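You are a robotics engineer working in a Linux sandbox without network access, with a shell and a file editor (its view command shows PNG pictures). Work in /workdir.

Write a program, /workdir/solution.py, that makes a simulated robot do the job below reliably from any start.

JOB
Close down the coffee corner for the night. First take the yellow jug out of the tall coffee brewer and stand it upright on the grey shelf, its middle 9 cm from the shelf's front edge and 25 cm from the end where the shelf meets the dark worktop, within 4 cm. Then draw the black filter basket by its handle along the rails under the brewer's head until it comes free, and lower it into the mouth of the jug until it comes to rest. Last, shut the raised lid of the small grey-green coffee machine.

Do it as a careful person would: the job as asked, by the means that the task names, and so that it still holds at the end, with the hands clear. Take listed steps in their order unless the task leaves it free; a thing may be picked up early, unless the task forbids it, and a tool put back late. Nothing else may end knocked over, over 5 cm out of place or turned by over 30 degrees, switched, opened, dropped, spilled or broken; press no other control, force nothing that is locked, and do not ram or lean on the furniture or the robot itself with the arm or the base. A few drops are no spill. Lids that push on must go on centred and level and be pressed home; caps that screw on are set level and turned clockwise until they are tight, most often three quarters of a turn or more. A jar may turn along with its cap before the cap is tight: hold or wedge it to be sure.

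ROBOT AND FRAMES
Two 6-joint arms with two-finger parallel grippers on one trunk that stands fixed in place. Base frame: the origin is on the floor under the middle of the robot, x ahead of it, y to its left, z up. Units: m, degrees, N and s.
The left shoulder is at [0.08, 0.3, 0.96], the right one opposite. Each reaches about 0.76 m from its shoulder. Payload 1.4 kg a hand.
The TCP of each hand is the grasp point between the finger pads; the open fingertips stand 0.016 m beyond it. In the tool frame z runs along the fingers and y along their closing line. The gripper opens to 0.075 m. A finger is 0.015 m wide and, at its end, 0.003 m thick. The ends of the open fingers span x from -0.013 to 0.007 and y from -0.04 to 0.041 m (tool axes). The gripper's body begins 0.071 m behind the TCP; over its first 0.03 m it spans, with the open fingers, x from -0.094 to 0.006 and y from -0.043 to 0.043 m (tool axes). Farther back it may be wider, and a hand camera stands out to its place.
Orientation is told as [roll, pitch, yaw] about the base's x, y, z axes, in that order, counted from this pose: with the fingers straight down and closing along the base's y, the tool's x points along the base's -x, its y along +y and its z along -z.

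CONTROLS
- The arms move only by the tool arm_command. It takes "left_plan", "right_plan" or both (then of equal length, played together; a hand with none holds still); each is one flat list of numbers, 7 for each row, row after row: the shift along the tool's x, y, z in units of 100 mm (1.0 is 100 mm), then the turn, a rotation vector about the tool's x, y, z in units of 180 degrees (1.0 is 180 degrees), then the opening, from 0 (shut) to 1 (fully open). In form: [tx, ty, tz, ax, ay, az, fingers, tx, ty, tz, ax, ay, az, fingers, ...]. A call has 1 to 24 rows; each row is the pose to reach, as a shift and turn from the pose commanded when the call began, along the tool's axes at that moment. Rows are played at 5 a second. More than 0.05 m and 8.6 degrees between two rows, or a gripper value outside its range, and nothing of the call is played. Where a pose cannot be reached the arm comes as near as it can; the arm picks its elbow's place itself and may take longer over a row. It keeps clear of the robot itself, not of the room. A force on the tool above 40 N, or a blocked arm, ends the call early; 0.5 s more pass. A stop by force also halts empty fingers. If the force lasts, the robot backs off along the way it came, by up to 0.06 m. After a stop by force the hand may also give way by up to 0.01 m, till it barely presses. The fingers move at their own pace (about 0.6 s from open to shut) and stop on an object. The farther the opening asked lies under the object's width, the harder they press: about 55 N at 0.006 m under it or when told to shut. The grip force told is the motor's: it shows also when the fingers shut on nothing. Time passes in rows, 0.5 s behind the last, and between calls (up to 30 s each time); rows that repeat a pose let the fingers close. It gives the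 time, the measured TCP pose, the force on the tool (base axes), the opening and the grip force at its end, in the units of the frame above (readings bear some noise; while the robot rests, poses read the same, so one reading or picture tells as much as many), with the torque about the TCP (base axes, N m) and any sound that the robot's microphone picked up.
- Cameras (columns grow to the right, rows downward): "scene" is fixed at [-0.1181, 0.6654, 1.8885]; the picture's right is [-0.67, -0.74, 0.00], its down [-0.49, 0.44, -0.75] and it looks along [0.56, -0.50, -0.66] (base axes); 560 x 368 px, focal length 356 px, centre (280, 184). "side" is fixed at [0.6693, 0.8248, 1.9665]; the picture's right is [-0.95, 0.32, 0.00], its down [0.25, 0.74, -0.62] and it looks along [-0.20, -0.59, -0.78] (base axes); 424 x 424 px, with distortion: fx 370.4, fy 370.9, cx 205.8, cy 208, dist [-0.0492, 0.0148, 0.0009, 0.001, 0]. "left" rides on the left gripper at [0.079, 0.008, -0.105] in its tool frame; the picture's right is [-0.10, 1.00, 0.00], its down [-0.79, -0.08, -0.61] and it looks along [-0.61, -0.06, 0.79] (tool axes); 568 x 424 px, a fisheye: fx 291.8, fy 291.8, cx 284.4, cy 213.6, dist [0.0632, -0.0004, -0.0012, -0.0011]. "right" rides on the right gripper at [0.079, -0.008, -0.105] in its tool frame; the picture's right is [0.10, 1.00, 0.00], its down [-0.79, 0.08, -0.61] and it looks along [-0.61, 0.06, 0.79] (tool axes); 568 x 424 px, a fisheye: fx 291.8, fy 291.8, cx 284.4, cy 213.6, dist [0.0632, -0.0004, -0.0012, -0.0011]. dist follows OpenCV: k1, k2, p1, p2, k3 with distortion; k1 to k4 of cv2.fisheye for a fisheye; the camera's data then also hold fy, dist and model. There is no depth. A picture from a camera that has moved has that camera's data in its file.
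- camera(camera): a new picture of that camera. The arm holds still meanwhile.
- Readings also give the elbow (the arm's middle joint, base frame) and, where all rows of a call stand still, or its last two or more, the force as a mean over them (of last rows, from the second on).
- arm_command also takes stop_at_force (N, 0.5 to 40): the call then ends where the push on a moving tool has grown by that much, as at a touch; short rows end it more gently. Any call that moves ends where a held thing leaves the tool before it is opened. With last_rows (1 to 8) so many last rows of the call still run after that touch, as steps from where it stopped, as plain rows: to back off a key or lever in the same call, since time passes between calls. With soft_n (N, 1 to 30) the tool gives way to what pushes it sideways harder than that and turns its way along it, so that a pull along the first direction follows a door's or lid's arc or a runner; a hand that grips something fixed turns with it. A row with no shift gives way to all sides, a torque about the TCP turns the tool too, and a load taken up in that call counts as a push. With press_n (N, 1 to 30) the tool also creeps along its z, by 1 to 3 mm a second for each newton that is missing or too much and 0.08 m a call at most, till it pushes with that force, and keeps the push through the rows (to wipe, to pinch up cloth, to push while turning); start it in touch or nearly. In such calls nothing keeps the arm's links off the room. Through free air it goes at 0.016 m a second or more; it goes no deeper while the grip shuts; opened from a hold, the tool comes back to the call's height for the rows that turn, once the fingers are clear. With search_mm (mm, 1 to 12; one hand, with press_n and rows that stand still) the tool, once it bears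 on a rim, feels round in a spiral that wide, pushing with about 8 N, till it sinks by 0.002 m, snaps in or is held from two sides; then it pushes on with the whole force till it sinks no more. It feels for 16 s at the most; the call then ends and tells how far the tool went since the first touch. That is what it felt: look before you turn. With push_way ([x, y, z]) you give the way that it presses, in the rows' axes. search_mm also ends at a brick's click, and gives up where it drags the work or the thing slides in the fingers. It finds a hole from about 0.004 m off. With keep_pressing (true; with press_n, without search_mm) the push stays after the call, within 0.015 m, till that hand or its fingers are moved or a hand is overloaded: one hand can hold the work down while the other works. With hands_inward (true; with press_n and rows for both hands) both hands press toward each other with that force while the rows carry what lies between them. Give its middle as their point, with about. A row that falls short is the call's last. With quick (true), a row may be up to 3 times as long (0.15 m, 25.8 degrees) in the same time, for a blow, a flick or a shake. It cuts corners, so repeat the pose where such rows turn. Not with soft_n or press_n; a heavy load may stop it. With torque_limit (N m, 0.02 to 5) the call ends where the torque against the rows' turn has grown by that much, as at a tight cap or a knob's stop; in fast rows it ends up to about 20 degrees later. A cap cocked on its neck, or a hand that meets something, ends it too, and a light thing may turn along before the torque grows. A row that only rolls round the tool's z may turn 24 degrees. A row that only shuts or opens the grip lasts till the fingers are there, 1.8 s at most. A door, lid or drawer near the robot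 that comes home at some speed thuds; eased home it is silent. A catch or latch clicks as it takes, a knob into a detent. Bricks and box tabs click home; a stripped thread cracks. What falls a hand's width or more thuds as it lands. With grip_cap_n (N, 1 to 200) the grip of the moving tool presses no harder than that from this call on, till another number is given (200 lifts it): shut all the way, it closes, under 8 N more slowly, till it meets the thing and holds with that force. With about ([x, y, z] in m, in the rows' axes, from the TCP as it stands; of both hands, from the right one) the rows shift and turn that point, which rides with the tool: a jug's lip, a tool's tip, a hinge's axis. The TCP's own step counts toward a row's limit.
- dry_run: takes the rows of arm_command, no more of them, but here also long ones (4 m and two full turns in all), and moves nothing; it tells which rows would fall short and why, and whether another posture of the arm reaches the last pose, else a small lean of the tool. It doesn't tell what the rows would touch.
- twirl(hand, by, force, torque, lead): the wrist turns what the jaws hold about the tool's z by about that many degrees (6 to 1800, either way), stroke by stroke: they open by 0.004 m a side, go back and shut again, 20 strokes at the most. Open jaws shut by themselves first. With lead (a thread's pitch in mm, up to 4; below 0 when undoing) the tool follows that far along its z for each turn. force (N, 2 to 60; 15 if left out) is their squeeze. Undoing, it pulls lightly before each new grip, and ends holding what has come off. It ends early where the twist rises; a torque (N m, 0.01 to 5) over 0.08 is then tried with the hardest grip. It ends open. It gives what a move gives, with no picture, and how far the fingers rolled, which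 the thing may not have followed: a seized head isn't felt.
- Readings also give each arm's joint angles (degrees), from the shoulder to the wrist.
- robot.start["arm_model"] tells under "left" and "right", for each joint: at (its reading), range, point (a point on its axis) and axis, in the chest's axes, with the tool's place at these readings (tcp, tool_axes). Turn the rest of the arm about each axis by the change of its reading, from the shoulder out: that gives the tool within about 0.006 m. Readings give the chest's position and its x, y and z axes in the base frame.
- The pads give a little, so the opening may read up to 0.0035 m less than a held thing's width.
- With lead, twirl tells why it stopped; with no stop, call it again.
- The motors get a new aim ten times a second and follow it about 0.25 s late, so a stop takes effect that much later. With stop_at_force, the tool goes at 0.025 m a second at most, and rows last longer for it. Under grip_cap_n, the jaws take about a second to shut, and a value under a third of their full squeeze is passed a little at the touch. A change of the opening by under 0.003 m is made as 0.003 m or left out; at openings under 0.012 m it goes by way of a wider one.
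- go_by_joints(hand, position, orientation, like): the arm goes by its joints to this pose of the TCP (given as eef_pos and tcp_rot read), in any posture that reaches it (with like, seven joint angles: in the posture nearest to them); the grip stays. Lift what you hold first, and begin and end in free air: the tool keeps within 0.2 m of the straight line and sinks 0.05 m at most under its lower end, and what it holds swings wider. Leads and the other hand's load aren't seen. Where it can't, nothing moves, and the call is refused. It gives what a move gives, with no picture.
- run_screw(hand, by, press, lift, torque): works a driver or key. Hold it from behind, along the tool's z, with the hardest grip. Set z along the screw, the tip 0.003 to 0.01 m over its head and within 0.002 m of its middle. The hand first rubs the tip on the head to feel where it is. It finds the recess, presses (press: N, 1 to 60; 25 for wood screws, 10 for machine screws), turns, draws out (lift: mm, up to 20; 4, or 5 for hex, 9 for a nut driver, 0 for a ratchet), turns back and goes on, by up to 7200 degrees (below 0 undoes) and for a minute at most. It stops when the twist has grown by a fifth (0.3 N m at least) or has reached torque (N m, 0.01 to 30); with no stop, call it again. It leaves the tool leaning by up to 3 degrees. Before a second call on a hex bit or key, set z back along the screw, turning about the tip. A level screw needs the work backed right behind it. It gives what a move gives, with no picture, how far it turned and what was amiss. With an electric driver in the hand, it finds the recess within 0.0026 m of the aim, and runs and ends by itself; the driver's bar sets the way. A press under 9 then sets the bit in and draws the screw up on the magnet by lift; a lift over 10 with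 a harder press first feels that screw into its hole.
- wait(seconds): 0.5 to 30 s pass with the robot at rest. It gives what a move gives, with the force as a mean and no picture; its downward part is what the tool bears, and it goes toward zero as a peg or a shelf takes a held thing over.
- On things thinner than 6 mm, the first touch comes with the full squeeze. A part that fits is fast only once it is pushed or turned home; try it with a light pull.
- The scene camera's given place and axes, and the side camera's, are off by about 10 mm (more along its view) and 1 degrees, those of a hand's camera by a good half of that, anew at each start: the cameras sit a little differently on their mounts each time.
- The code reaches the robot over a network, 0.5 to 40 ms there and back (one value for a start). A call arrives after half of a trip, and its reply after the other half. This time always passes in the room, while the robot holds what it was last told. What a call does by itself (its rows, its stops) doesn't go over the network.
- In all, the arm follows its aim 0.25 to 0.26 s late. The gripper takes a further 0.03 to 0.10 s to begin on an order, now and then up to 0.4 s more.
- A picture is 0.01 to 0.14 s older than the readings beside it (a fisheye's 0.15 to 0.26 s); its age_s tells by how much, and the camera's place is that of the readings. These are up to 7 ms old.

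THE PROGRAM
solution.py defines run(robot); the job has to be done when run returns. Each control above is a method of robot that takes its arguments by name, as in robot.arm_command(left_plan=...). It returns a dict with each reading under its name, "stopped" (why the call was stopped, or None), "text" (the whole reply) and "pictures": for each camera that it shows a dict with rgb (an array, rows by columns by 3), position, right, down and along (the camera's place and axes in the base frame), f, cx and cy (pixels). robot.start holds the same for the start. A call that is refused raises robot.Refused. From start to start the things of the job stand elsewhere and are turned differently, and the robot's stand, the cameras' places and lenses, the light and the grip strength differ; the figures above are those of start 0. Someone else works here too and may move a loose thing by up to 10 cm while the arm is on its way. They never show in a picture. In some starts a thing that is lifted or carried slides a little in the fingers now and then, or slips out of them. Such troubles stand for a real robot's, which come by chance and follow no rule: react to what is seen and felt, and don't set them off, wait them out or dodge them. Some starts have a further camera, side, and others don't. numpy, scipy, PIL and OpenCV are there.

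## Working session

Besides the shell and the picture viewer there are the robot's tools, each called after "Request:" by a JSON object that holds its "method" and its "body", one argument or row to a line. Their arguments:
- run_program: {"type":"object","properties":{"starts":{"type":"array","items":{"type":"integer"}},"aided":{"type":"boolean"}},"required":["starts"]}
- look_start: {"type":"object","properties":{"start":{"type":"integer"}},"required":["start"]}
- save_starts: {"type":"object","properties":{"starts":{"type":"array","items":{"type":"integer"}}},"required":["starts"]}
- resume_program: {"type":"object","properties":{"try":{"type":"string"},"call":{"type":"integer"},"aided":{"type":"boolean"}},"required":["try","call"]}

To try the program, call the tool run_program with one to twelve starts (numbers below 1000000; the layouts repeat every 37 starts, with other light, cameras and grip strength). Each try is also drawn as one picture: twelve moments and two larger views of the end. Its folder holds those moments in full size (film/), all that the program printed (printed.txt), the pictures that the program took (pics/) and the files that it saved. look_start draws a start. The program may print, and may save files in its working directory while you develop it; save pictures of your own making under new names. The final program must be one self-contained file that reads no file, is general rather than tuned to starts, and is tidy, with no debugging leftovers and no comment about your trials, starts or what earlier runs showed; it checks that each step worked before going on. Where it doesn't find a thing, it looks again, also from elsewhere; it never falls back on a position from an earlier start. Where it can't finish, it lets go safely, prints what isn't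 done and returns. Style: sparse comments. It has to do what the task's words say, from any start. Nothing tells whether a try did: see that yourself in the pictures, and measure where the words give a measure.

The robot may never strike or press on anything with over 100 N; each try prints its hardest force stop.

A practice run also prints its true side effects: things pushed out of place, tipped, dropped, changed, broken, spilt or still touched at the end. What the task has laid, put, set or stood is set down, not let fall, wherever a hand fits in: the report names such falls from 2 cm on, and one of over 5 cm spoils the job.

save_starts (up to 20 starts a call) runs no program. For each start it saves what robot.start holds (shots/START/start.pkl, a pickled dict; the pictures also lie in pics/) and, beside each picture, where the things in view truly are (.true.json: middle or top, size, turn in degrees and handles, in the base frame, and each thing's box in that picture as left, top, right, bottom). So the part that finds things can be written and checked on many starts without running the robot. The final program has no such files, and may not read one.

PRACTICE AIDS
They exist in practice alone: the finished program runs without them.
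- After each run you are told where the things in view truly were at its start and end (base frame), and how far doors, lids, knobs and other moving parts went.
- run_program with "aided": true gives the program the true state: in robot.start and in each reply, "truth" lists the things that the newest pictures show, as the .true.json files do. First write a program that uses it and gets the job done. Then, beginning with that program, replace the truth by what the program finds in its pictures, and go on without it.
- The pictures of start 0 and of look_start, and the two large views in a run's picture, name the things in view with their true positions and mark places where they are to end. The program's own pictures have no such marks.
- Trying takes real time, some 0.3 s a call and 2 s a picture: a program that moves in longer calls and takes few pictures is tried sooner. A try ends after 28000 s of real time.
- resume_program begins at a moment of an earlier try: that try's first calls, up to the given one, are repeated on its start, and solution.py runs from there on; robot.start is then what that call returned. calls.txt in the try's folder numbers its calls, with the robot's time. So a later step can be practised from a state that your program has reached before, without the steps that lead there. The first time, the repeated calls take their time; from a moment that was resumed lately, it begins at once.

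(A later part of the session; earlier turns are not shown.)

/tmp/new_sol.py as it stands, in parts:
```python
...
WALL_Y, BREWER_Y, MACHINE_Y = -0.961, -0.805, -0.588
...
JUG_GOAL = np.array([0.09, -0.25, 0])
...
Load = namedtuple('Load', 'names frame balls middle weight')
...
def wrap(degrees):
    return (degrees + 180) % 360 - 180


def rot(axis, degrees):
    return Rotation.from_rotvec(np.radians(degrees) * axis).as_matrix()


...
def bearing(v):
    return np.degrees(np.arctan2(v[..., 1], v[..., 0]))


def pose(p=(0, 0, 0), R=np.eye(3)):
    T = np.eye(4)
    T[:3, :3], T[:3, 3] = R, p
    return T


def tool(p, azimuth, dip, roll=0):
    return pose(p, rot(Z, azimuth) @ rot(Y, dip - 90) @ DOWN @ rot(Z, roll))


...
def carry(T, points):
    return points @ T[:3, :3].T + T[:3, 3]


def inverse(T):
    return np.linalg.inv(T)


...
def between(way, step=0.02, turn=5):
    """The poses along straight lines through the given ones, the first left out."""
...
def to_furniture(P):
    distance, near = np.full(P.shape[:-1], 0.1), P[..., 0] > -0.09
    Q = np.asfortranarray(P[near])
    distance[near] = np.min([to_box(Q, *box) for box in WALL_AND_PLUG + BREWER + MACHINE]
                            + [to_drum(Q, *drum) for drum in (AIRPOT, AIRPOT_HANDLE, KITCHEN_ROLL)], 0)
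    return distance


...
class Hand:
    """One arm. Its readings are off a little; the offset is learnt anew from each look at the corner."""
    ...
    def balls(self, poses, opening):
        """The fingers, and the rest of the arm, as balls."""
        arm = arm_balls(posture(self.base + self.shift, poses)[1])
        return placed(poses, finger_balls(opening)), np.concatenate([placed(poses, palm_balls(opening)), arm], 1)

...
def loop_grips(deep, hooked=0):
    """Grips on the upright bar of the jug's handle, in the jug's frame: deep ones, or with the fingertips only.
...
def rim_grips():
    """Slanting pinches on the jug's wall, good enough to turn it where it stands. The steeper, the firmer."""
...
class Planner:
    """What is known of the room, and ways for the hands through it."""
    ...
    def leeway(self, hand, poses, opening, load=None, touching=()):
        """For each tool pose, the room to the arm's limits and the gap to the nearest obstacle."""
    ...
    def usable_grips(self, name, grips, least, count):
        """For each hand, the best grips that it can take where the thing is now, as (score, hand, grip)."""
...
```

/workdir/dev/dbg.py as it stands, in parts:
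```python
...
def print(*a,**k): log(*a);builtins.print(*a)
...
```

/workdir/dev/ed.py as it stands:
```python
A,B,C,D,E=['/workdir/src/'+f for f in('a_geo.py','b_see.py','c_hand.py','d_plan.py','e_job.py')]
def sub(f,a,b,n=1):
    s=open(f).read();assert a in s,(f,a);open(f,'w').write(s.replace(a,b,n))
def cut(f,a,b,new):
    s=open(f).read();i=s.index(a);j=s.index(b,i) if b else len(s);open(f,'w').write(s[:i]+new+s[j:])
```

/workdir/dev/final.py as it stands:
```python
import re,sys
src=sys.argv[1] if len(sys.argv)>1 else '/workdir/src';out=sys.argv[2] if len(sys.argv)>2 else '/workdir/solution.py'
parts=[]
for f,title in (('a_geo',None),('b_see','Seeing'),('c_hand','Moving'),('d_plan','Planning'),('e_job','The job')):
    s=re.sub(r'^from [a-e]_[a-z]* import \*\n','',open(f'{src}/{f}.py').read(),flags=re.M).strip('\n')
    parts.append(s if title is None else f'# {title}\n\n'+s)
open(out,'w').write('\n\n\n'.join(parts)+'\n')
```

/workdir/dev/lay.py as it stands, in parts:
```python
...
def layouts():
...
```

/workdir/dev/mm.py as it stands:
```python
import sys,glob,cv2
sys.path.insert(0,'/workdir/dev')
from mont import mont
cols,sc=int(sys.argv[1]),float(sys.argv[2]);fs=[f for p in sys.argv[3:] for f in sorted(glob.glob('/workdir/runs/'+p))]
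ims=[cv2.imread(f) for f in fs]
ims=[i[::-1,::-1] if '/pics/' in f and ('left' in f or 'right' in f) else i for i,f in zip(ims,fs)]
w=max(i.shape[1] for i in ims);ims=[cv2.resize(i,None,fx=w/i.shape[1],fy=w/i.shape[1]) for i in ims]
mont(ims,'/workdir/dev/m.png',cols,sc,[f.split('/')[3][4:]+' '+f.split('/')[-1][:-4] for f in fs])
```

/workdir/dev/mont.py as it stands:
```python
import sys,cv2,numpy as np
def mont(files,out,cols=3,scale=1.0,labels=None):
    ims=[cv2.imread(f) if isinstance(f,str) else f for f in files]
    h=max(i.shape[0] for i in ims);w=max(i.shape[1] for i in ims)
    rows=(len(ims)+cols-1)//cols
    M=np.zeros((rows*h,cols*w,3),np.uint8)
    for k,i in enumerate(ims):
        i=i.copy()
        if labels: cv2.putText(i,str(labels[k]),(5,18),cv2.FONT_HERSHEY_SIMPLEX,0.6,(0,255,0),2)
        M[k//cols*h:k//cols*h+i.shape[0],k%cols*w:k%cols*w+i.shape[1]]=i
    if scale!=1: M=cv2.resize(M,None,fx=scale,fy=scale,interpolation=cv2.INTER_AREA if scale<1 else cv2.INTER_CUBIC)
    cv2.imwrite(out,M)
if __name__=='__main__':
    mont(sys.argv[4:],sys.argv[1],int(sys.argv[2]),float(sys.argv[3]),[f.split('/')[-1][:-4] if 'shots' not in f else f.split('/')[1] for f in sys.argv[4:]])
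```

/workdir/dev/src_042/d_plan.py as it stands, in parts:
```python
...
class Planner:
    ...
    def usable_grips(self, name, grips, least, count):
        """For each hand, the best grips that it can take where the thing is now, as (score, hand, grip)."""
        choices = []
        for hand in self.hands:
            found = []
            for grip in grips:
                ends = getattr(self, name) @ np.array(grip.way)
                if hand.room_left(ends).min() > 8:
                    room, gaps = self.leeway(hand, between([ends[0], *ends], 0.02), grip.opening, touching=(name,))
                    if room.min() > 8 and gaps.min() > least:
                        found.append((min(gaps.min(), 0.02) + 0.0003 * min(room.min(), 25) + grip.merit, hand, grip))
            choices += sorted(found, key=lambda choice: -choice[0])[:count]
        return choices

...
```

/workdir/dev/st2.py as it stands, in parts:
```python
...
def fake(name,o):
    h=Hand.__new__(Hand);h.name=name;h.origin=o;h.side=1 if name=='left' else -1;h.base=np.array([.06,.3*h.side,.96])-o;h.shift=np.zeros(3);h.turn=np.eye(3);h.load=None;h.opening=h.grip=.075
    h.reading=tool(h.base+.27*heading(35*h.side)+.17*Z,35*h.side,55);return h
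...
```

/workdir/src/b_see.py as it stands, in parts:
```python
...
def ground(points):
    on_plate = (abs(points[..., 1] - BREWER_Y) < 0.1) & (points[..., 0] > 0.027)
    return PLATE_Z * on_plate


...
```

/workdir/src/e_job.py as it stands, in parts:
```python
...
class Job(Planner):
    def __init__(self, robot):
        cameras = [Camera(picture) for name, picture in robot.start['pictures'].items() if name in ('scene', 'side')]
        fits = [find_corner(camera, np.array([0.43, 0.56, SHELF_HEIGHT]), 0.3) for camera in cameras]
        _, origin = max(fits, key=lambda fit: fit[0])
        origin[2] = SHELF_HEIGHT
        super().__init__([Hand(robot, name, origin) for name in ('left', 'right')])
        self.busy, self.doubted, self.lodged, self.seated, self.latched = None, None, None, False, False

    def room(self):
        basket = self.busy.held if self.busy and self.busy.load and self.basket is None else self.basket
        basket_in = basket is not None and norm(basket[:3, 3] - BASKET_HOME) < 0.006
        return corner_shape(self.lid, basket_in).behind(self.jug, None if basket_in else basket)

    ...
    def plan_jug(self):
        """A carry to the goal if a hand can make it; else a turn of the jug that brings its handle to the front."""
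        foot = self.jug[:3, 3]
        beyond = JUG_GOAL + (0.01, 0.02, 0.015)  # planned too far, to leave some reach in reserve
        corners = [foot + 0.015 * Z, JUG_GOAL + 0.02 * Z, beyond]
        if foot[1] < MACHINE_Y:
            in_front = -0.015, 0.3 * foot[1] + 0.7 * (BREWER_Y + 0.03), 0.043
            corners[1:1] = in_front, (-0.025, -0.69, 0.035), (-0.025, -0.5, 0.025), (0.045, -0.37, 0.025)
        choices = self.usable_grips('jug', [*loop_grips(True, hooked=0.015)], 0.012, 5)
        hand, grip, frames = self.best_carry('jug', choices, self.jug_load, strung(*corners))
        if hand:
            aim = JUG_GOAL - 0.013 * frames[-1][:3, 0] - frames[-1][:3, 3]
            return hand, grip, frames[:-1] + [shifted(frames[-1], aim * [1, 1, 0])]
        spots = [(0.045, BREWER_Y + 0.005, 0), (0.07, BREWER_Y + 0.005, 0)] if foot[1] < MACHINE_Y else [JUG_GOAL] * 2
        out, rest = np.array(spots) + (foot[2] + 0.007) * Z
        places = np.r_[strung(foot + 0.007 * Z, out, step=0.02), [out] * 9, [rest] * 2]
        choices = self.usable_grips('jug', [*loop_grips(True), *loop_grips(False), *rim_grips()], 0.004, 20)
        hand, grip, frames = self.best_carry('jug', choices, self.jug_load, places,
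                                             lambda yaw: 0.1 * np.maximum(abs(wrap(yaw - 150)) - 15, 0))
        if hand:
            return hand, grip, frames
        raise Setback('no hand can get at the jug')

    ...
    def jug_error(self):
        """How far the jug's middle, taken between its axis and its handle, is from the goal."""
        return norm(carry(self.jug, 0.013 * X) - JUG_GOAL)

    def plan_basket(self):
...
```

```bash
cd /workdir; grep -v "seen" runs/045_start212/log.txt | sed -n '/^3[6-9] /,/^55 /p' | cut -c1-200 | head -60; ls runs/045_start212/film; python dev/mm.py 3 0.5 '045_start212/v04[0-9]_*.jpg'
```

```text
36 err [-3.4  1.1  4.9] 0.3 right p [ 0.092 -0.855  0.215] az,dip [20.4 20.2] lag [-3.4  1.1  4.9] F [-3.8, 1.2, 1.1] open 0.0064 50.1
-- let_go t 66.3
37 grip 0.036 right p [ 0.093 -0.855  0.216] az,dip [20.3 19.8] lag [-1.8  1.   5.8] F [-0.5, 1.1, 1.6] open 0.0365 0.0
38 err [3.1 0.4 2.5] 0.5 right p [ 0.017 -0.885  0.259] az,dip [20.  19.3] lag [3.1 0.4 2.5] F [1.8, -0.5, 1.2] open 0.0365 0.2
39 err [ 0.9  0.7 -0.6] 0.6 right p [-0.067 -0.873  0.267] az,dip [20.  41.5] lag [ 0.9  0.7 -0.6] F [-0.9, -0.4, -1.6] open 0.0749 0.0
40 align right 0.68 shift [ 7.6  3.8 -4.2] turn [-0.9  1.   1. ]
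40   fit jug 0.73 [ 0.07  -0.794  0.029] yaw -0.0 tilt 0.0 toward -94 | was [ 0.052 -0.801  0.028] | truth [ 0.07  -0.794  0.028] yaw 58.0 tilt 0
40   fit jug 0.74 [ 0.071 -0.793  0.028] yaw 58.2 tilt 0.0 toward -26 | was [ 0.07  -0.8    0.028] | truth [ 0.07  -0.794  0.028] yaw 58.0 tilt 0
40   fit jug 0.74 [ 0.071 -0.793  0.029] yaw 58.2 tilt 0.0 toward -11 | was [ 0.071 -0.793  0.028] | truth [ 0.07  -0.794  0.028] yaw 58.0 tilt 0
41 err [-0.4 -1.1 -1. ] 0.4 right p [-0.068 -0.738  0.239] az,dip [-19.6  35.3] lag [-0.4 -1.1 -1. ] F [0.4, -4.0, -4.6] open 0.0749 0.2
42 align right 0.66 shift [ 7.1  1.9 -4.4] turn [-2.2  1.5  1.1]
42   fit jug 0.74 [ 0.069 -0.793  0.029] yaw 0.0 tilt 0.0 toward 50 | was [ 0.07  -0.795  0.028] | truth [ 0.07  -0.794  0.028] yaw 58.0 tilt 0
42   fit jug 0.74 [ 0.069 -0.793  0.028] yaw 57.0 tilt 0.1 toward 73 | was [ 0.071 -0.793  0.028] | truth [ 0.07  -0.794  0.028] yaw 58.0 tilt 0
42   fit jug 0.75 [ 0.071 -0.793  0.029] yaw 60.0 tilt 0.0 toward -14 | was [ 0.069 -0.794  0.028] | truth [ 0.07  -0.794  0.028] yaw 58.0 tilt 0
42   fit jug 0.74 [ 0.068 -0.793  0.028] yaw 57.1 tilt 0.1 toward 66 | was [ 0.069 -0.794  0.028] | truth [ 0.07  -0.794  0.028] yaw 58.0 tilt 0
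42   fit jug 0.74 [ 0.07  -0.793  0.029] yaw 58.5 tilt 0.0 toward -10 | was [ 0.069 -0.793  0.028] | truth [ 0.07  -0.794  0.028] yaw 58.0 tilt 0
42   fit jug 0.74 [ 0.068 -0.793  0.028] yaw 57.0 tilt 0.1 toward 66 | was [ 0.069 -0.793  0.028] | truth [ 0.07  -0.794  0.028] yaw 58.0 tilt 0
42   fit jug 0.75 [ 0.071 -0.793  0.028] yaw 58.5 tilt 0.0 toward -26 | was [ 0.071 -0.793  0.028] | truth [ 0.07  -0.794  0.028] yaw 58.0 tilt 0
42   fit jug 0.74 [ 0.069 -0.793  0.028] yaw 57.0 tilt 0.1 toward 74 | was [ 0.071 -0.793  0.028] | truth [ 0.07  -0.794  0.028] yaw 58.0 tilt 0
SURVEY [ 0.069 -0.794] 60 truth [ 0.07  -0.794  0.028] yaw 58.0 tilt 0
-- move_jug t 75.6
PLAN right loop az,dip [-10.   0.] roll 0.0 G [0.107 0.006 0.125] -> yaw 127
43 err [-1.3  1.2  5.7] 0.5 right p [ 0.038 -0.683  0.159] az,dip [-9.9 -0.2] lag [-1.3  1.2  5.7] F [-1.1, -0.7, 1.2] open 0.0294 0.1
44 align right 0.5 shift [ 9.6  3.4 -6.8] turn [-3.2  1.4  0.2]
44   fit jug 0.59 [ 0.07  -0.794  0.028] yaw 56.8 tilt 0.1 toward -118 | was [ 0.069 -0.794  0.028] | truth [ 0.07  -0.794  0.028] yaw 58.0 tilt 0
-- grasp t 81.3
45 err [-1.8  0.1  1.3] 0.6 right p [ 0.044 -0.683  0.154] az,dip [-12.7  -0.2] lag [-1.8  0.1  1.3] F [-3.1, -2.4, -0.4] open 0.0294 0.0
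46 trim right p [ 0.045 -0.683  0.153] az,dip [-13.3   0.1] lag [-2.3  0.2  1.3] F [-3.4, -2.0, -0.8] open 0.0294 0.1
  MOVED 47 coffee pad machine brew button [0.002 0.001 0.   ] None t 86.5
  MOVED 47 coffee pad machine [0.003 0.001 0.   ] -90.0 t 86.5
  MOVED 47 pad machine water tank [0.002 0.001 0.   ] -90.0 t 86.5
47 err [-5.4 -3.6  2.9] 1.1 right p [ 0.118 -0.705  0.156] az,dip [-14.2  -0.4] lag [-5.4 -3.6  2.9] F [-9.0, -3.9, -1.3] open 0.0291 0.0
  MOVED 48 coffee pad machine brew button [0.004 0.003 0.   ] None t 87.7
  MOVED 48 coffee pad machine [0.004 0.003 0.   ] -90.0 t 87.7
  MOVED 48 pad machine water tank [0.004 0.002 0.   ] -90.0 t 87.7
48 trim right p [ 0.125 -0.702  0.156] az,dip [-13.8  -0.4] lag [-4.1 -4.6  5.7] F [-8.5, -3.7, -1.3] open 0.0291 0.1
  MOVED 49 coffee pad machine brew button [0.    0.001 0.   ] None t 88.8
49 trim right p [ 0.125 -0.702  0.156] az,dip [-13.5  -0.4] lag [-2.3 -4.9  8.6] F [-5.2, -2.5, 1.0] open 0.0291 0.1
50 grip 0.000 right p [ 0.125 -0.701  0.155] az,dip [-13.4  -0.3] lag [-2.6 -4.3  7.8] F [-4.5, -1.4, 1.6] open 0.0154 50.0
51   fit jug 0.68 [ 0.073 -0.792  0.028] yaw 57.4 tilt 0.2 toward -84 | was [ 0.072 -0.793  0.03 ] | truth [ 0.065 -0.797  0.028] yaw 58.0 tilt 0
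51   fit jug 0.68 [ 0.073 -0.792  0.028] yaw 57.4 tilt 0.2 toward -81 | was [ 0.072 -0.793  0.03 ] | truth [ 0.065 -0.797  0.028] yaw 58.0 tilt 0
51   fit jug 0.68 [ 0.074 -0.792  0.028] yaw 57.4 tilt 0.1 toward -101 | was [ 0.072 -0.793  0.03 ] | truth [ 0.065 -0.797  0.028] yaw 58.0 tilt 0
52 err [ 1.6  1.1 -4.7] 0.5 right p [ 0.124 -0.702  0.157] az,dip [-13.6  -0.1] lag [  1.6   2.  -19.6] F [2.3, 1.6, -3.1] open 0.0154 50.1
53   fit jug 0.67 [ 0.071 -0.792  0.03 ] yaw 57.2 tilt 0.4 toward -55 | was [ 0.069 -0.795  0.032] | truth [ 0.064 -0.797  0.028] yaw 58.0 tilt 1
53   fit jug 0.67 [ 0.071 -0.792  0.03 ] yaw 57.1 tilt 0.4 toward -51 | was [ 0.069 -0.795  0.032] | truth [ 0.064 -0.797  0.028] yaw 58.0 tilt 1
53   fit jug 0.67 [ 0.072 -0.792  0.03 ] yaw 57.2 tilt 0.3 toward -58 | was [ 0.069 -0.795  0.032] | truth [ 0.064 -0.797  0.028] yaw 58.0 tilt 1
54 err [ 1.7  1.4 -5. ] 1.2 right p [ 0.077 -0.698  0.157] az,dip [-1.   0.7] lag [  1.1   2.  -20.6] F [3.2, 2.8, -2.0] open 0.0154 49.8
55   fit jug 0.66 [ 0.046 -0.8    0.031] yaw 70.5 tilt 0.8 toward 45 | was [ 0.043 -0.802  0.034] | truth [ 0.039 -0.803  0.029] yaw 71.0 tilt 1
00_0s.png
01_18s.png
02_43s.png
03_63s.png
04_81s.png
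05_102s.png
06_123s.png
07_147s.png
08_176s.png
09_208s.png
10_247s.png
11_276s.png
```

View /workdir/dev/m.png

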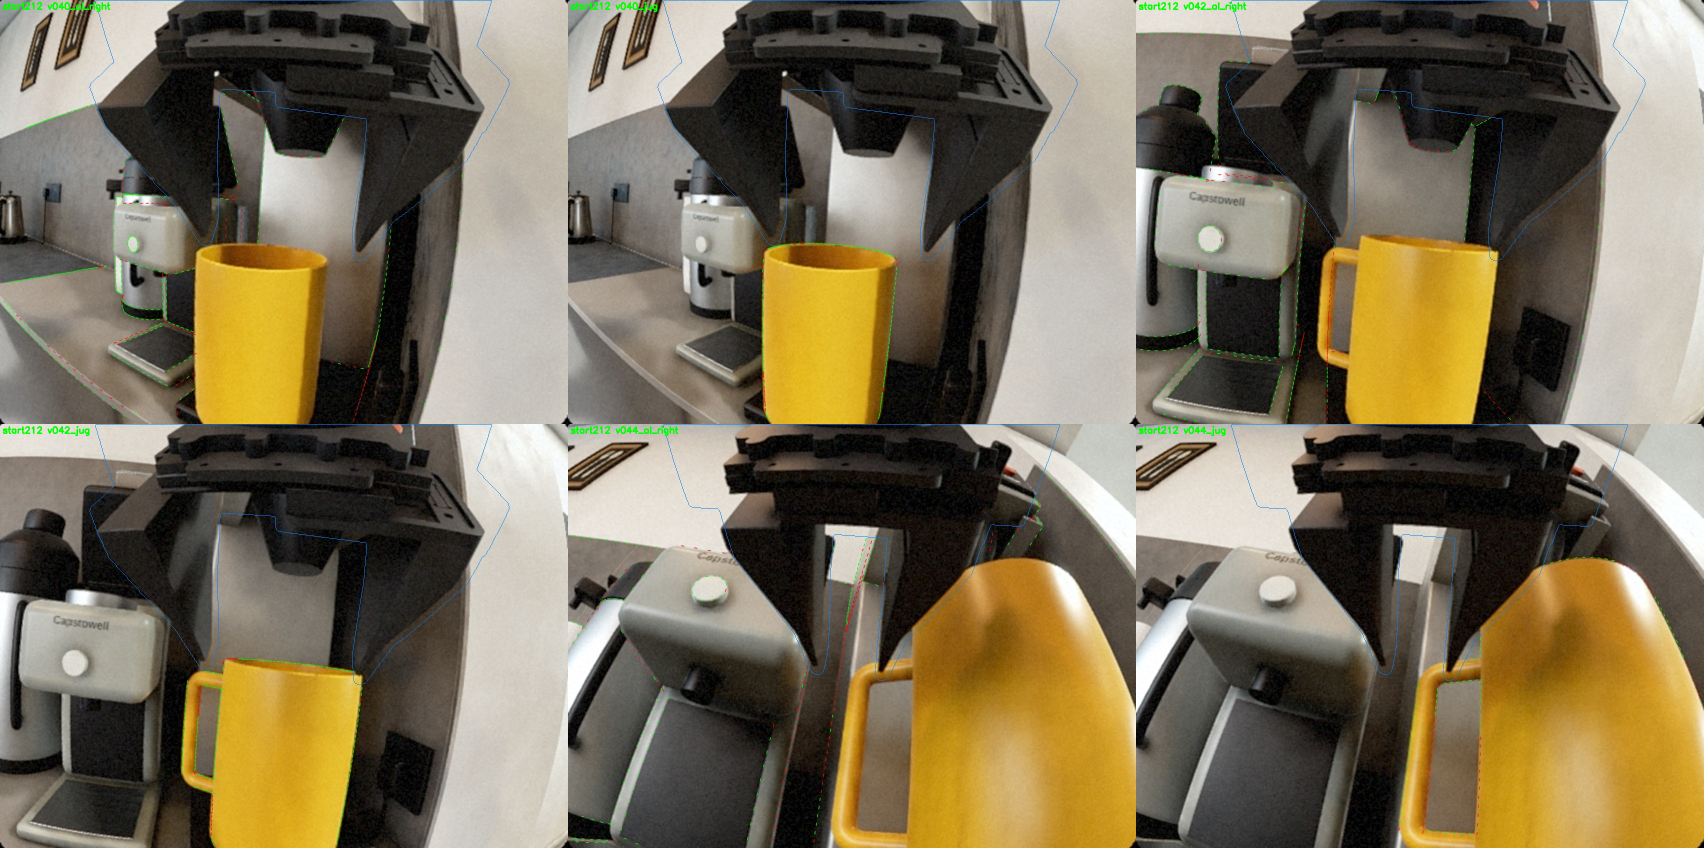

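```bash
cd /workdir; cat > dev/t13.py <<'EOF'
import sys,pickle,numpy as np
sys.path.insert(0,'/workdir/src')
from e_job import *
np.set_printoptions(precision=4,suppress=True)
def restore(path):
    hs,d,busy=pickle.load(open('/workdir/runs/'+path,'rb'));j=Job.__new__(Job);vars(j).update(d);j.hands=[]
    for v in hs:
        h=Hand.__new__(Hand);vars(h).update(v);h.load=h.load and Load(*h.load);j.hands.append(h)
    j.busy=None;return j
if __name__=='__main__':
    j=restore('045_start212/state042.pkl');h=j.hands[1]
    for T in (j.jug@j.plan_jug()[1].way[-1],tool((.1234,-.7014,.153),-13.2,0),tool((.115,-.704,.156),-14.2,-.4),tool((.125,-.702,.156),-13.5,-.4)):
        b=np.concatenate(h.balls(T[None],.03),1)[0];d=to_furniture(b[:,:3])-b[:,3];k=np.argsort(d)[:3]
        print(T[:3,3],d[k],carry(inverse(T),b[k,:3]).tolist().__repr__()[:0],np.round(carry(inverse(T),b[k[0],:3]),3),b[k[0]])
    ch=j.usable_grips('jug',[*loop_grips(True),*loop_grips(False),*rim_grips()],0.004,20)
    for s,hh,g in ch:
        e=j.jug@np.array(g.way);print(hh.name,g.part,round(s,4),round(bearing(e[-1][:3,2])),round(np.degrees(np.arcsin(-e[-1][2,2]))),e[-1][:3,3],j.leeway(hh,between([e[0],*e],.02),g.opening,touching=('jug',))[1].min().round(4))
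EOF
python dev/t13.py; cat dev/t7.py
```

```text
[ 0.118  -0.6982  0.153 ] [0.0068 0.0068 0.0068]  [-0.088  0.031 -0.058] [ 0.0662 -0.6576  0.241   0.007 ]
[ 0.1234 -0.7014  0.153 ] [-0.0009 -0.0009 -0.0009]  [-0.088  0.031 -0.058] [ 0.074 -0.658  0.241  0.007]
[ 0.115 -0.704  0.156] [0.007  0.0071 0.0072]  [-0.018  0.031 -0.058] [ 0.0663 -0.6597  0.1732  0.007 ]
[ 0.125 -0.702  0.156] [-0.0025 -0.0024 -0.0023]  [-0.018  0.031 -0.058] [ 0.0757 -0.6583  0.1732  0.007 ]
left loop 0.0228 -10 0 [ 0.118  -0.6982  0.153 ] 0.0068
left loop 0.0193 -10 0 [ 0.118  -0.6982  0.118 ] 0.0068
right rim 0.0325 10 25 [ 0.0877 -0.8531  0.2091] 0.0228
right rim 0.0306 10 25 [ 0.0663 -0.7315  0.2091] 0.0181
right rim 0.0292 -40 25 [ 0.0356 -0.8459  0.2091] 0.0188
right rim 0.0275 10 20 [ 0.0881 -0.853   0.212 ] 0.0281
right rim 0.0275 20 20 [ 0.0981 -0.8488  0.212 ] 0.0226
right rim 0.0274 10 20 [ 0.0667 -0.7315  0.212 ] 0.0199
right rim 0.0269 -40 20 [ 0.0359 -0.8461  0.212 ] 0.0237
right loop 0.0228 -10 0 [ 0.118  -0.6982  0.153 ] 0.0068
right rim 0.0222 20 25 [ 0.0978 -0.849   0.2091] 0.0097
right loop 0.0193 -10 0 [ 0.118  -0.6982  0.118 ] 0.0068
right rim 0.0137 50 20 [ 0.0273 -0.7478  0.212 ] 0.0062
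right rim 0.0118 0 20 [ 0.0775 -0.8553  0.212 ] 0.0043
right rim 0.0075 10 15 [ 0.067  -0.7314  0.215 ] 0.0237
right rim 0.0075 10 15 [ 0.0884 -0.8529  0.215 ] 0.0307
right rim 0.0075 20 15 [ 0.0984 -0.8487  0.215 ] 0.0291
right rim 0.0053 -40 15 [ 0.0362 -0.8463  0.215 ] 0.0293
right rim 0.004 0 15 [ 0.0778 -0.8553  0.215 ] 0.0165
right rim 0.0031 50 15 [ 0.0276 -0.7475  0.215 ] 0.0156
right rim 0.0001 20 15 [ 0.0562 -0.7328  0.215 ] 0.0126
right rim -0.0003 -30 15 [ 0.0459 -0.8513  0.215 ] 0.0122
from st2 import *
import e_job
from e_job import *
from multiprocessing import Pool
def one(a):
    s,(o,J,yaw)=a
    P=Job.__new__(Job);Planner.__init__(P,[fake('left',o),fake('right',o)]);P.busy=P.lodged=None;out=[];P.jug=J
    try:
        while P.jug_error()>.02 and len(out)<6:
            h,g,fr=P.plan_jug();T=P.jug@np.array(g.way)
            c=P.leeway(h,between([T[0],*T],.02),g.opening,touching=('jug',))[1].min()
            L=P.jug_load(g.way[-1]);r,gp=P.leeway(h,np.array(fr)@g.way[-1],.02,L)
            out.append('%s%s%d(%.0f,%.0f,%.0f)'%(h.name[0],g.part[0],wrap(bearing(g.way[-1][:3,2])-180) if g.part=='loop' else 0,1000*c,1000*gp.min(),r.min()))
            P.jug=fr[-1].copy();P.jug[2,3]=ground(P.jug[:3,3])
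    except Setback as e: out.append('!!')
    return '%d:'%s+'+'.join(out)
print('  '.join(Pool(2).map(one,list(enumerate(layouts())))))
```

```bash
cd /workdir/dev; time python t7.py; sed -i 's/\*rim_grips()\], 0.004, 20)/*rim_grips()], 0.01, 20)/' ../src/e_job.py; time python t7.py;  sed -i 's/\*rim_grips()\], 0.01, 20)/*rim_grips()], 0.004, 20)/' ../src/e_job.py
```

```text
0:ll90(17,23,24)  1:rr0(21,12,26)+ll70(22,23,27)  2:rr0(13,12,38)+ll90(18,25,29)  3:rl-100(17,21,23)  4:rr0(16,13,30)+rl106(20,24,32)+rl60(55,25,25)  5:rr0(17,10,39)+ll60(16,23,22)  6:rr0(15,11,36)+ll90(19,24,28)  7:rr0(12,11,36)+ll90(19,24,28)  8:rl-98(24,20,22)+ll-80(25,25,24)  9:ll80(18,23,23)  10:rl-80(17,19,27)+ll-80(55,24,25)  11:rl-60(29,23,24)  12:rl-60(55,24,27)  13:rl-90(16,17,21)+ll-80(49,25,25)  14:rl-90(18,17,20)+ll-80(50,25,25)  15:rl-110(17,19,22)+rl-60(24,23,26)  16:ll-60(30,25,25)  17:rr0(15,13,32)+ll90(24,24,21)  18:rr0(9,10,63)+ll100(15,20,25)  19:ll-60(41,23,26)  20:ll-100(17,24,22)  21:rl-70(24,25,25)  22:rr0(19,12,27)+ll70(21,23,22)  23:ll-70(50,23,23)  24:ll100(17,21,26)  25:rr0(24,11,36)+ll100(15,20,29)  26:rr0(22,14,32)+ll80(21,23,25)  27:rr0(33,11,32)+rr0(23,10,29)+rl60(55,24,27)  28:rr0(26,12,28)+rl106(12,24,32)+rl60(55,23,24)  29:rr0(21,15,30)+rl100(14,20,29)  30:rl-60(24,23,24)  31:rl-60(21,24,23)  32:rl-70(52,23,23)  33:ll-70(32,24,24)  34:rr0(17,11,34)+rr0(22,12,32)+ll60(30,23,24)  35:rl-70(21,23,22)  36:ll-70(22,23,23)
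0:ll90(17,23,24)  1:rr0(21,12,26)+ll70(22,23,27)  2:rr0(13,12,38)+ll90(18,25,29)  3:rl-100(17,21,23)  4:rr0(16,13,30)+rl106(20,24,32)+rl60(55,25,25)  5:rr0(17,10,39)+ll60(16,23,22)  6:rr0(15,11,36)+ll90(19,24,28)  7:rr0(12,11,36)+ll90(19,24,28)  8:rl-98(24,20,22)+ll-80(25,25,24)  9:ll80(18,23,23)  10:rl-80(17,19,27)+ll-80(55,24,25)  11:rl-60(29,23,24)  12:rl-60(55,24,27)  13:rl-90(16,17,21)+ll-80(49,25,25)  14:rl-90(18,17,20)+ll-80(50,25,25)  15:rl-110(17,19,22)+rl-60(24,23,26)  16:ll-60(30,25,25)  17:rr0(15,13,32)+ll90(24,24,21)  18:!!  19:ll-60(41,23,26)  20:ll-100(17,24,22)  21:rl-70(24,25,25)  22:rr0(19,12,27)+ll70(21,23,22)  23:ll-70(50,23,23)  24:ll100(17,21,26)  25:rr0(24,11,36)+ll100(15,20,29)  26:rr0(22,14,32)+ll80(21,23,25)  27:rr0(33,11,32)+rr0(23,10,29)+rl60(55,24,27)  28:rr0(26,12,28)+rl106(12,24,32)+rl60(55,23,24)  29:rr0(21,15,30)+rl100(14,20,29)  30:rl-60(24,23,24)  31:rl-60(21,24,23)  32:rl-70(52,23,23)  33:ll-70(32,24,24)  34:rr0(17,11,34)+rr0(22,12,32)+ll60(30,23,24)  35:rl-70(21,23,22)  36:ll-70(22,23,23)
real	0m22.026s
user	0m41.464s
sys	0m0.838s

real	0m21.744s
user	0m40.152s
sys	0m0.743s
```

```bash
cd /workdir/dev; cat st2.py | head -30; cat > t14.py <<'EOF'
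import os;os.environ['OMP_NUM_THREADS']='1'
from st2 import *
from e_job import *
from multiprocessing import Pool
import sys,pickle
L=list(layouts())
def one(s):
    rng=np.random.default_rng(s);o,J,yaw=L[s%37]
    P=Job.__new__(Job);Planner.__init__(P,[fake('left',o),fake('right',o)]);P.busy=P.lodged=None;out=[]
    P.jug=pose(J[:3,3]+[*rng.normal(0,.002,2),0],rot(Z,bearing(J[:3,0])+rng.normal(0,2)))
    try:
        while P.jug_error()>.02 and len(out)<7:
            h,g,fr=P.plan_jug();T=P.jug@np.array(g.way)
            c=P.leeway(h,between([T[0],*T],.02),g.opening,touching=('jug',))[1].min()
            y0,y1=bearing(P.jug[:3,0]),bearing(fr[-1][:3,0]);out.append((h.name[0]+g.part[0],round(y0),round(1000*c)))
            p=fr[-1][:3,3]+[*rng.normal(0,.003,2),0];p[2]=ground(p)
            P.jug=pose(p,rot(Z,y1-np.sign(wrap(y1-y0))*rng.uniform(-2,8)*(g.part=='rim')))
    except Setback as e: out.append(('!!',0,0))
    return s,out
if __name__=='__main__':
    S=[s+37*k for k in range(6) for s in (1,2,4,5,6,7,8,10,13,14,15,17,18,22,25,26,27,28,29,34)]
    R=Pool(2).map(one,S)
    print('steps',np.bincount([len(o) for _,o in R]),'rims',sum(x[0][1]=='r' for _,o in R for x in o),'tight',sum(x[2]<12 and x[0][1]=='l' for _,o in R for x in o),sum(x[2]<12 and x[0][1]=='r' for _,o in R for x in o))
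    for s,o in R:
        if len(o)>3 or any(x[2]<11 for x in o): print(s%37,o)
EOF
time python t14.py
```

```text
from lay import *
from d_plan import *
import time
np.set_printoptions(precision=3,suppress=True)
def fake(name,o):
    h=Hand.__new__(Hand);h.name=name;h.origin=o;h.side=1 if name=='left' else -1;h.base=np.array([.06,.3*h.side,.96])-o;h.shift=np.zeros(3);h.turn=np.eye(3);h.load=None;h.opening=h.grip=.075
    h.reading=tool(h.base+.27*heading(35*h.side)+.17*Z,35*h.side,55);return h
LG,RG,BG=list(loop_grips(True)),list(rim_grips())+list(loop_grips(False)),basket_grips(0)
GOAL=np.array([.09,-.25,0]);TT=np.array([.09,BREWER_Y+.01,PLATE_Z])
def desc(p,J):
    c,h,g,fr=p;T=J@g.way[-1];return f"{h.name} {'rim' if len(g.way)==3 else 'loop'} az {bearing(T[:3,2]):.0f} dip {-np.degrees(np.arcsin(T[2,2])):.0f} -> yaw {bearing(fr[-1][:3,0]):.0f} c {c:.1f}"
if __name__=='__main__':
  print(len(LG),len(RG))
  LL=layouts();rng=np.random.default_rng(1)
  while len(LL)<37+60:
    yaw=round(rng.uniform(-180,180));J=pose((rng.uniform(.06,.155),BREWER_Y+rng.uniform(-.06,.06),.028),rot(Z,yaw))
    if clearance(placed(J[None],jug_load(np.eye(4)).balls),to_furniture)[0]>.002: LL.append((LL[rng.integers(37)][0],J,yaw))
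  for s,(o,J,yaw) in enumerate(LL):
    if len(sys.argv)>1 and str(s) not in sys.argv: continue
    P=Planner([fake('left',o),fake('right',o)]);P.jug=J;t=time.time();print(s,o[:2]-[.44,.67],J[:2,3]-[0,BREWER_Y],yaw,end=': ')
    for it in range(5):
        up=P.jug[:3,3]+.015*Z
        p=P.best_carry('jug',P.usable_grips('jug',LG,.012,5),jug_load,strung(up,(-.04,up[1]*.3+.7*(BREWER_Y+.03),.06),(-.04,-.5,.06),GOAL+.04*Z,GOAL+.01*Z))
        if p[1]: print('CARRY',desc(p,P.jug),end=' ');break
        up=P.jug[:3,3]+.006*Z;OUT=np.array([.045,BREWER_Y+.005,.034]);REST=np.array([.07,BREWER_Y+.005,.034])
        p=P.best_carry('jug',P.usable_grips('jug',LG+RG,.004,20),jug_load,np.r_[strung(up,OUT,step=.02),[OUT]*9,[REST]*2],lambda y:.1*np.maximum(abs(wrap(y-150))-15,0))
        if not p[1]: print('NONE',end=' ');break
        print(desc(p,P.jug),end=' | ');P.jug=shifted(p[3][-1],-.006*Z)
    print(round(time.time()-t,1))
steps [ 0  0 90 30] rims 102 tight 8 10
18 [('rl', 60, 5), ('ll', 127, 55)]
28 [('rr', -3, 27), ('rl', 62, 9), ('rl', 129, 55)]
15 [('rl', -67, 10), ('rl', -117, 24)]
18 [('rr', 58, 8), ('rl', 70, 21), ('ll', 136, 20)]
28 [('rr', -1, 28), ('rl', 58, 8), ('rl', 124, 55)]
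7 [('rr', 14, 9), ('ll', 81, 12)]
18 [('rr', 58, 9), ('rl', 69, 19), ('ll', 136, 23)]
4 [('rr', -2, 17), ('rl', 63, 10), ('rl', 129, 55)]
18 [('rr', 62, 8), ('ll', 73, 14)]
28 [('rr', -4, 25), ('rl', 61, 7), ('rl', 128, 55)]
15 [('rl', -68, 10), ('rl', -118, 26)]
18 [('rl', 61, 4), ('ll', 128, 55)]
real	1m48.604s
user	3m21.336s
sys	0m3.053s
```

```bash
cd /workdir/dev; cp -r ../src /tmp/src_044; python - <<'EOF'
from ed import *
sub(D,'''                        found.append((min(gaps.min(), 0.02) + 0.0003 * min(room.min(), 25) + grip.merit, hand, grip))
''','''                        ease = np.interp(gaps.min(), (0, 0.012, 0.02), (-0.08, 0.012, 0.02))
                        found.append((ease + 0.0003 * min(room.min(), 25) + grip.merit, hand, grip))
''')
EOF
time python t14.py; cp /tmp/src_044/*.py ../src/; python - <<'EOF'
from ed import *
sub(E,'''(0.07, BREWER_Y + 0.005, 0)]''','''(0.07, BREWER_Y + 0.005 - 0.015 * (self.jug[1, 0] > -0.5), 0)]''')
EOF
python t14.py; cp /tmp/src_044/*.py ../src/
```

```text
steps [ 0  0 85 35] rims 104 tight 2 4
18 [('rl', 60, 5), ('ll', 127, 55)]
18 [('rr', 58, 8), ('rl', 70, 21), ('ll', 136, 20)]
18 [('rr', 58, 9), ('rl', 69, 19), ('ll', 136, 23)]
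18 [('rr', 62, 8), ('ll', 73, 14)]
18 [('rl', 61, 4), ('ll', 128, 55)]
steps [ 0  0 92 28] rims 96 tight 12 12
18 [('rl', 60, 5), ('ll', 127, 55)]
28 [('rr', -3, 27), ('rl', 52, 7), ('rl', 129, 55)]
15 [('rl', -67, 10), ('rl', -117, 24)]
18 [('rr', 58, 8), ('ll', 70, 13)]
27 [('rr', -2, 24), ('rl', 56, 6), ('rl', 123, 55)]
7 [('rr', 14, 9), ('ll', 81, 22)]
27 [('rr', 2, 20), ('rl', 55, 4), ('rl', 132, 55)]
28 [('rr', -1, 25), ('rl', 53, 5), ('rl', 130, 55)]
18 [('rr', 58, 9), ('ll', 69, 12)]
27 [('rr', -2, 26), ('rl', 51, 8), ('rl', 128, 55)]
28 [('rr', -4, 18), ('rl', 54, 9), ('rl', 121, 55)]
6 [('rr', 22, 6), ('ll', 104, 36)]
18 [('rr', 62, 8), ('ll', 73, 23)]
28 [('rr', -4, 25), ('rl', 51, 9), ('rl', 128, 55)]
6 [('rr', 24, 8), ('ll', 99, 31)]
15 [('rl', -68, 10), ('rl', -118, 26)]
18 [('rl', 61, 4), ('ll', 128, 55)]
real	1m57.050s
user	3m40.321s
sys	0m3.010s
```

```bash
cd /workdir/dev; python - <<'EOF'
from ed import *
sub(D,'''                        found.append((min(gaps.min(), 0.02) + 0.0003 * min(room.min(), 25) + grip.merit, hand, grip))
''','''                        ease = np.interp(gaps.min(), (0, 0.012, 0.02), (-0.08, 0.012, 0.02))
                        found.append((ease + 0.0003 * min(room.min(), 25) + grip.merit, hand, grip))
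''')
EOF
cat > t15.py <<'EOF'
import os;os.environ['OMP_NUM_THREADS']='1'
from st2 import *
from e_job import *
L=list(layouts())
def mk(s):
    o,J,yaw=L[s];P=Job.__new__(Job);Planner.__init__(P,[fake('left',o),fake('right',o)]);P.busy=P.lodged=None;P.jug=J;return P
for s in (0,18,1,16,21,3):
    P=mk(s);P.jug=pose(JUG_GOAL,rot(Z,100));h,g,fr,turn=P.plan_basket();e=P.basket@np.array(g.way)
    print(s,h.name,round(bearing(e[-1][:3,2])),round(np.degrees(np.arcsin(-e[-1][2,2]))),round(e[-1][2,1],1),P.leeway(h,between([e[0],*e],.02),g.opening,touching=('basket',))[1].min().round(4))
for yaw in (56,58,60,62,64):
    P=mk(18);P.jug=pose(P.jug[:3,3],rot(Z,yaw))
    print(yaw,[(hh.name[0]+g.part[0],round(bearing((P.jug@g.way[-1])[:3,2])),round(np.degrees(np.arcsin(-g.way[-1][2,2]))),float(1000*P.leeway(hh,between([*(P.jug@np.array([g.way[0],*g.way]))],.02),g.opening,touching=('jug',))[1].min().round(3))) for s,hh,g in P.usable_grips('jug',[*loop_grips(True),*loop_grips(False),*rim_grips()],0.004,20)])
EOF
python t15.py; grep -c . ../runs/044_start277/calls.txt
```

```text
0 left 0 -15 0.0 0.0193
18 right 0 -10 0.0 0.0201
1 right 0 0 0.0 0.0206
16 right 0 5 0.0 0.0202
21 right 0 0 -1.0 0.0083
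3 right 0 5 0.0 0.0202
56 [('rr', -4, 15, 8.0), ('rr', 6, 15, 6.0)]
58 [('rr', -2, 15, 9.0), ('rr', 8, 15, 5.0)]
60 [('rr', 0, 15, 8.0)]
62 [('ll', -8, 0, 5.0), ('rl', -8, 0, 5.0), ('rr', 2, 15, 7.0), ('rr', 12, 15, 4.0)]
64 [('ll', -6, 0, 8.0), ('rl', -6, 0, 8.0), ('rr', 4, 15, 6.0), ('rr', -6, 15, 5.0)]
134
```

View /workdir/runs/044_start277/film.png

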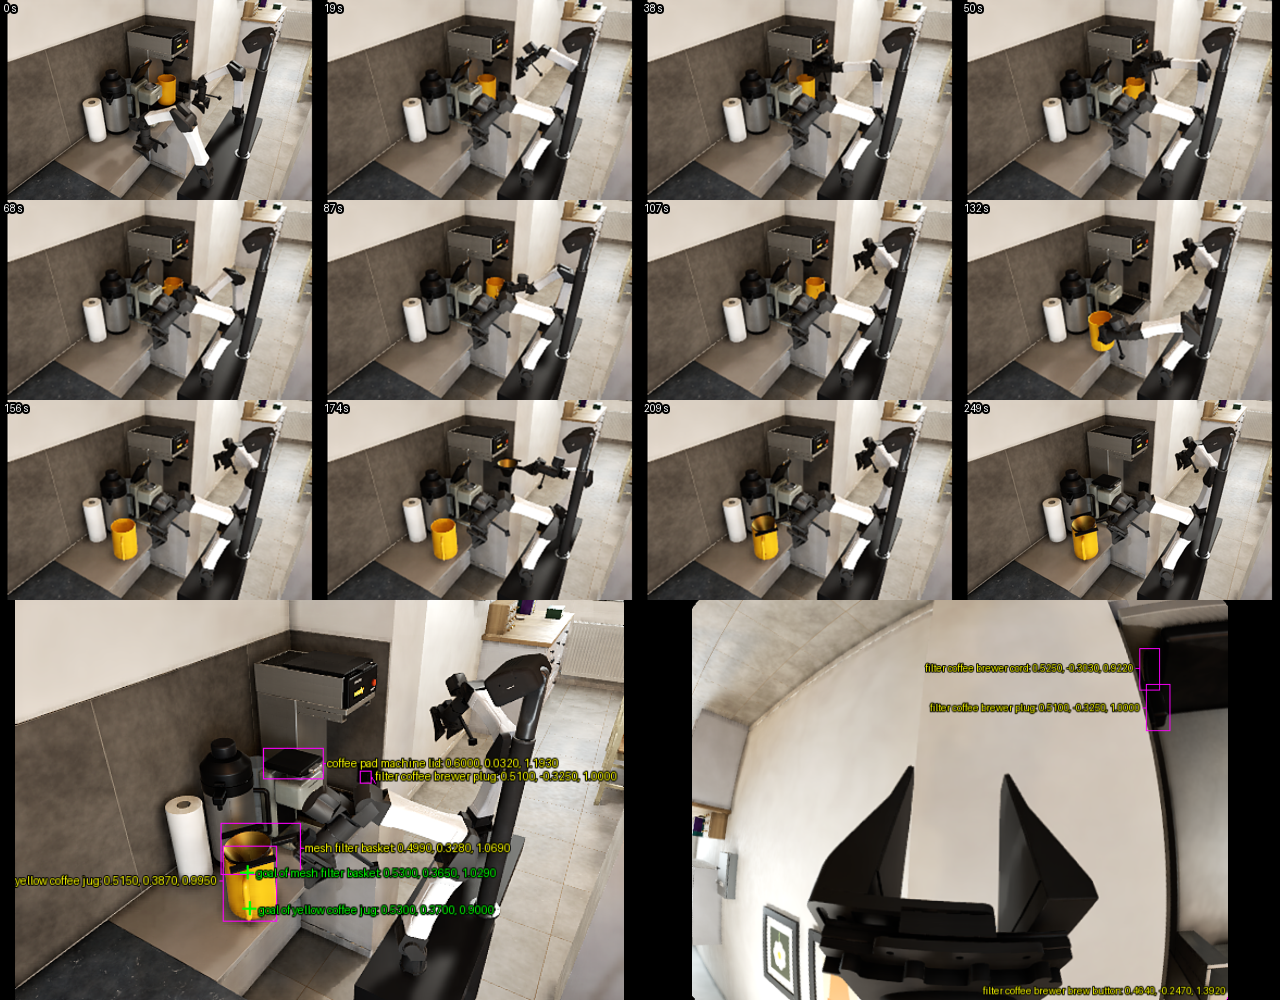

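```bash
cd /workdir; tail -16 runs/044_start277/calls.txt | cut -c1-110; cat > solution.py <<'EOF'
def run(robot):
    for t in robot.camera(camera='scene').get('truth') or []:
        if 'pad machine' in t['name']:
            print(t['name'], t['centre'])
EOF
```

```text
119 209.1 s arm_command
120 210.1 s arm_command
121 212.2 s arm_command
122 212.2 s camera
123 215.4 s arm_command
124 215.5 s camera
125 221.8 s arm_command
126 221.8 s camera
127 224.7 s arm_command
128 230.1 s arm_command
129 231.6 s arm_command
130 236.7 s arm_command
131 241.9 s arm_command
132 244.8 s arm_command
133 244.8 s camera
134 249.0 s arm_command
```

Request:
{"method": "resume_program", "body": {
  "try": "044_start277",
  "call": 126,
  "aided": true
}}

```text
start 277: the program ran to its end; ended at 222 s after 1 calls; force stops 0; side effects: none; picture: runs/046_start277/film.png
truly, at the start (base frame, m): yellow coffee jug middle [0.599, -0.176, 1.023], turned 59.0 degrees; coffee shelf top [0.55, 0.25, 0.9], turned -90.0 degrees; mesh filter basket middle [0.524, -0.185, 1.273], turned -90.0 degrees; coffee pad machine lid middle [0.637, 0.032, 1.251], turned to 60.0 degrees (shut 0.0, open 95.0); filter coffee brewer plug middle [0.51, -0.325, 1.0], turned -180.0 degrees; steel airpot middle [0.684, 0.216, 1.052], turned -152.0 degrees; coffee pad machine middle [0.647, 0.032, 1.035], turned -90.0 degrees; kitchen roll middle [0.765, 0.35, 1.027], turned -90.0 degrees
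truly, at the end (base frame, m): yellow coffee jug middle [0.515, 0.387, 0.995], turned 124.0 degrees; coffee shelf top [0.55, 0.25, 0.9], turned -90.0 degrees; mesh filter basket middle [0.499, 0.328, 1.069], turned -41.0 degrees; coffee pad machine lid middle [0.639, 0.034, 1.251], turned to 59.9 degrees (shut 0.0, open 95.0); steel airpot pump button middle [0.715, 0.213, 1.288], slid to -0.0 (shut 0.0, open 0.032); filter coffee brewer tank lid middle [0.594, -0.185, 1.453], turned to -0.0 degrees (shut 0.0, open 100.0); steel airpot lid middle [0.715, 0.213, 1.23], turned to -0.0 degrees (shut 0.0, open 105.0); filter coffee brewer brew button middle [0.464, -0.247, 1.392], slid to -0.0 (shut 0.0, open 0.004); filter coffee brewer plug middle [0.51, -0.325, 1.0], turned -180.0 degrees; coffee pad machine middle [0.65, 0.034, 1.035], turned -90.0 degrees; filter coffee brewer cord middle [0.525, -0.303, 0.922]; pad machine water tank middle [0.745, 0.033, 1.038], turned -90.0 degrees; steel airpot middle [0.684, 0.216, 1.052], turned -152.0 degrees
truly, parts that move: coffee pad machine lid turns from 0 (shut) to 95 (open) degrees: 60 at the start, 59.9 to 60 on the way, 59.9 at the end; steel airpot lid turns from 0 (shut) to 105 (open) degrees: -0 at the start, -0 to -0 on the way, -0 at the end; filter coffee brewer tank lid turns from 0 (shut) to 100 (open) degrees: -0 at the start, -0 to -0 on the way, -0 at the end; steel airpot pump button slides from 0 (shut) to 32 (open) mm: -0 at the start, -0 to -0 on the way, -0 at the end; filter coffee brewer brew button slides from 0 (shut) to 4 (open) mm: -0 at the start, -0 to -0 on the way, -0 at the end
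coffee pad machine lid [0.639, 0.034, 1.251]
coffee pad machine [0.65, 0.034, 1.035]
pad machine water tank [0.745, 0.033, 1.038]
```

```bash
cd /workdir/dev; cp final_044.py ../solution.py; cat > t16.py <<'EOF'
import os,sys;os.environ['OMP_NUM_THREADS']='1'
from st2 import *
from e_job import *
L=list(layouts());out=[]
for s in (0,18,1,16,21,3):
  for d in ((0,0,0),(-.015,.012,0),(.012,-.012,0)):
    o,J,yaw=L[s];P=Job.__new__(Job);Planner.__init__(P,[fake('left',o),fake('right',o)]);P.busy=P.lodged=None
    P.jug=pose(JUG_GOAL+d,rot(Z,100));h,g,fr,turn=P.plan_basket();e=P.basket@np.array(g.way)
    out.append(f"{s}{h.name[0]}{round(bearing(e[-1][:3,2]))}/{round(np.degrees(np.arcsin(-e[-1][2,2])))}/{e[-1][2,1]:.0f}/{1000*P.leeway(h,between([e[0],*e],.02),g.opening,touching=('basket',))[1].min():.0f}")
print(' '.join(out))
EOF
python t16.py; cp ../src/d_plan.py /tmp/d_new.py; cp /tmp/src_044/d_plan.py ../src/; python t16.py; cp /tmp/d_new.py ../src/d_plan.py; diff -r /tmp/src_044 ../src -x __pycache__
```

```text
0l0/-15/0/19 0l0/-15/0/19 0l0/-15/0/19 18r0/-10/0/20 18r0/-10/0/20 18r0/-10/0/20 1r0/0/0/21 1r0/0/0/21 1r0/0/0/21 16r0/5/0/20 16r0/5/0/20 16r0/5/0/20 21r0/0/-1/8 21r0/0/-1/8 21r0/0/-1/8 3r0/5/0/20 3r0/5/0/20 3r0/5/0/20
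0l0/-15/0/19 0l0/-15/0/19 0l0/-15/0/19 18r0/-10/0/20 18r0/-10/0/20 18r0/-10/0/20 1r0/0/0/21 1r0/0/0/21 1r0/0/0/21 16r0/5/0/20 16r0/5/0/20 16r0/5/0/20 21r0/0/-1/8 21r0/0/-1/8 21r0/0/-1/8 3r0/5/0/20 3r0/5/0/20 3r0/5/0/20
diff -r -x __pycache__ /tmp/src_044/d_plan.py ../src/d_plan.py
131c131,132
<                         found.append((min(gaps.min(), 0.02) + 0.0003 * min(room.min(), 25) + grip.merit, hand, grip))
---
>                         ease = np.interp(gaps.min(), (0, 0.012, 0.02), (-0.08, 0.012, 0.02))
>                         found.append((ease + 0.0003 * min(room.min(), 25) + grip.merit, hand, grip))
```

```bash
cd /workdir; python dev/final.py; awk 'length>120{print FILENAME": "FNR}' solution.py; diff dev/final_044.py solution.py; cp solution.py dev/final_047.py; ls runs | sed 's/.*start//' | sort -n | uniq | tail -32 | tr '\n' ' '
```

```text
1049c1049,1050
<                         found.append((min(gaps.min(), 0.02) + 0.0003 * min(room.min(), 25) + grip.merit, hand, grip))
---
>                         ease = np.interp(gaps.min(), (0, 0.012, 0.02), (-0.08, 0.012, 0.02))
>                         found.append((ease + 0.0003 * min(room.min(), 25) + grip.merit, hand, grip))
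215 217 218 221 240 243 248 252 259 261 262 264 265 266 267 268 272 273 274 276 277 279 280 281 283 284 285 287 288 289 290 293 
```

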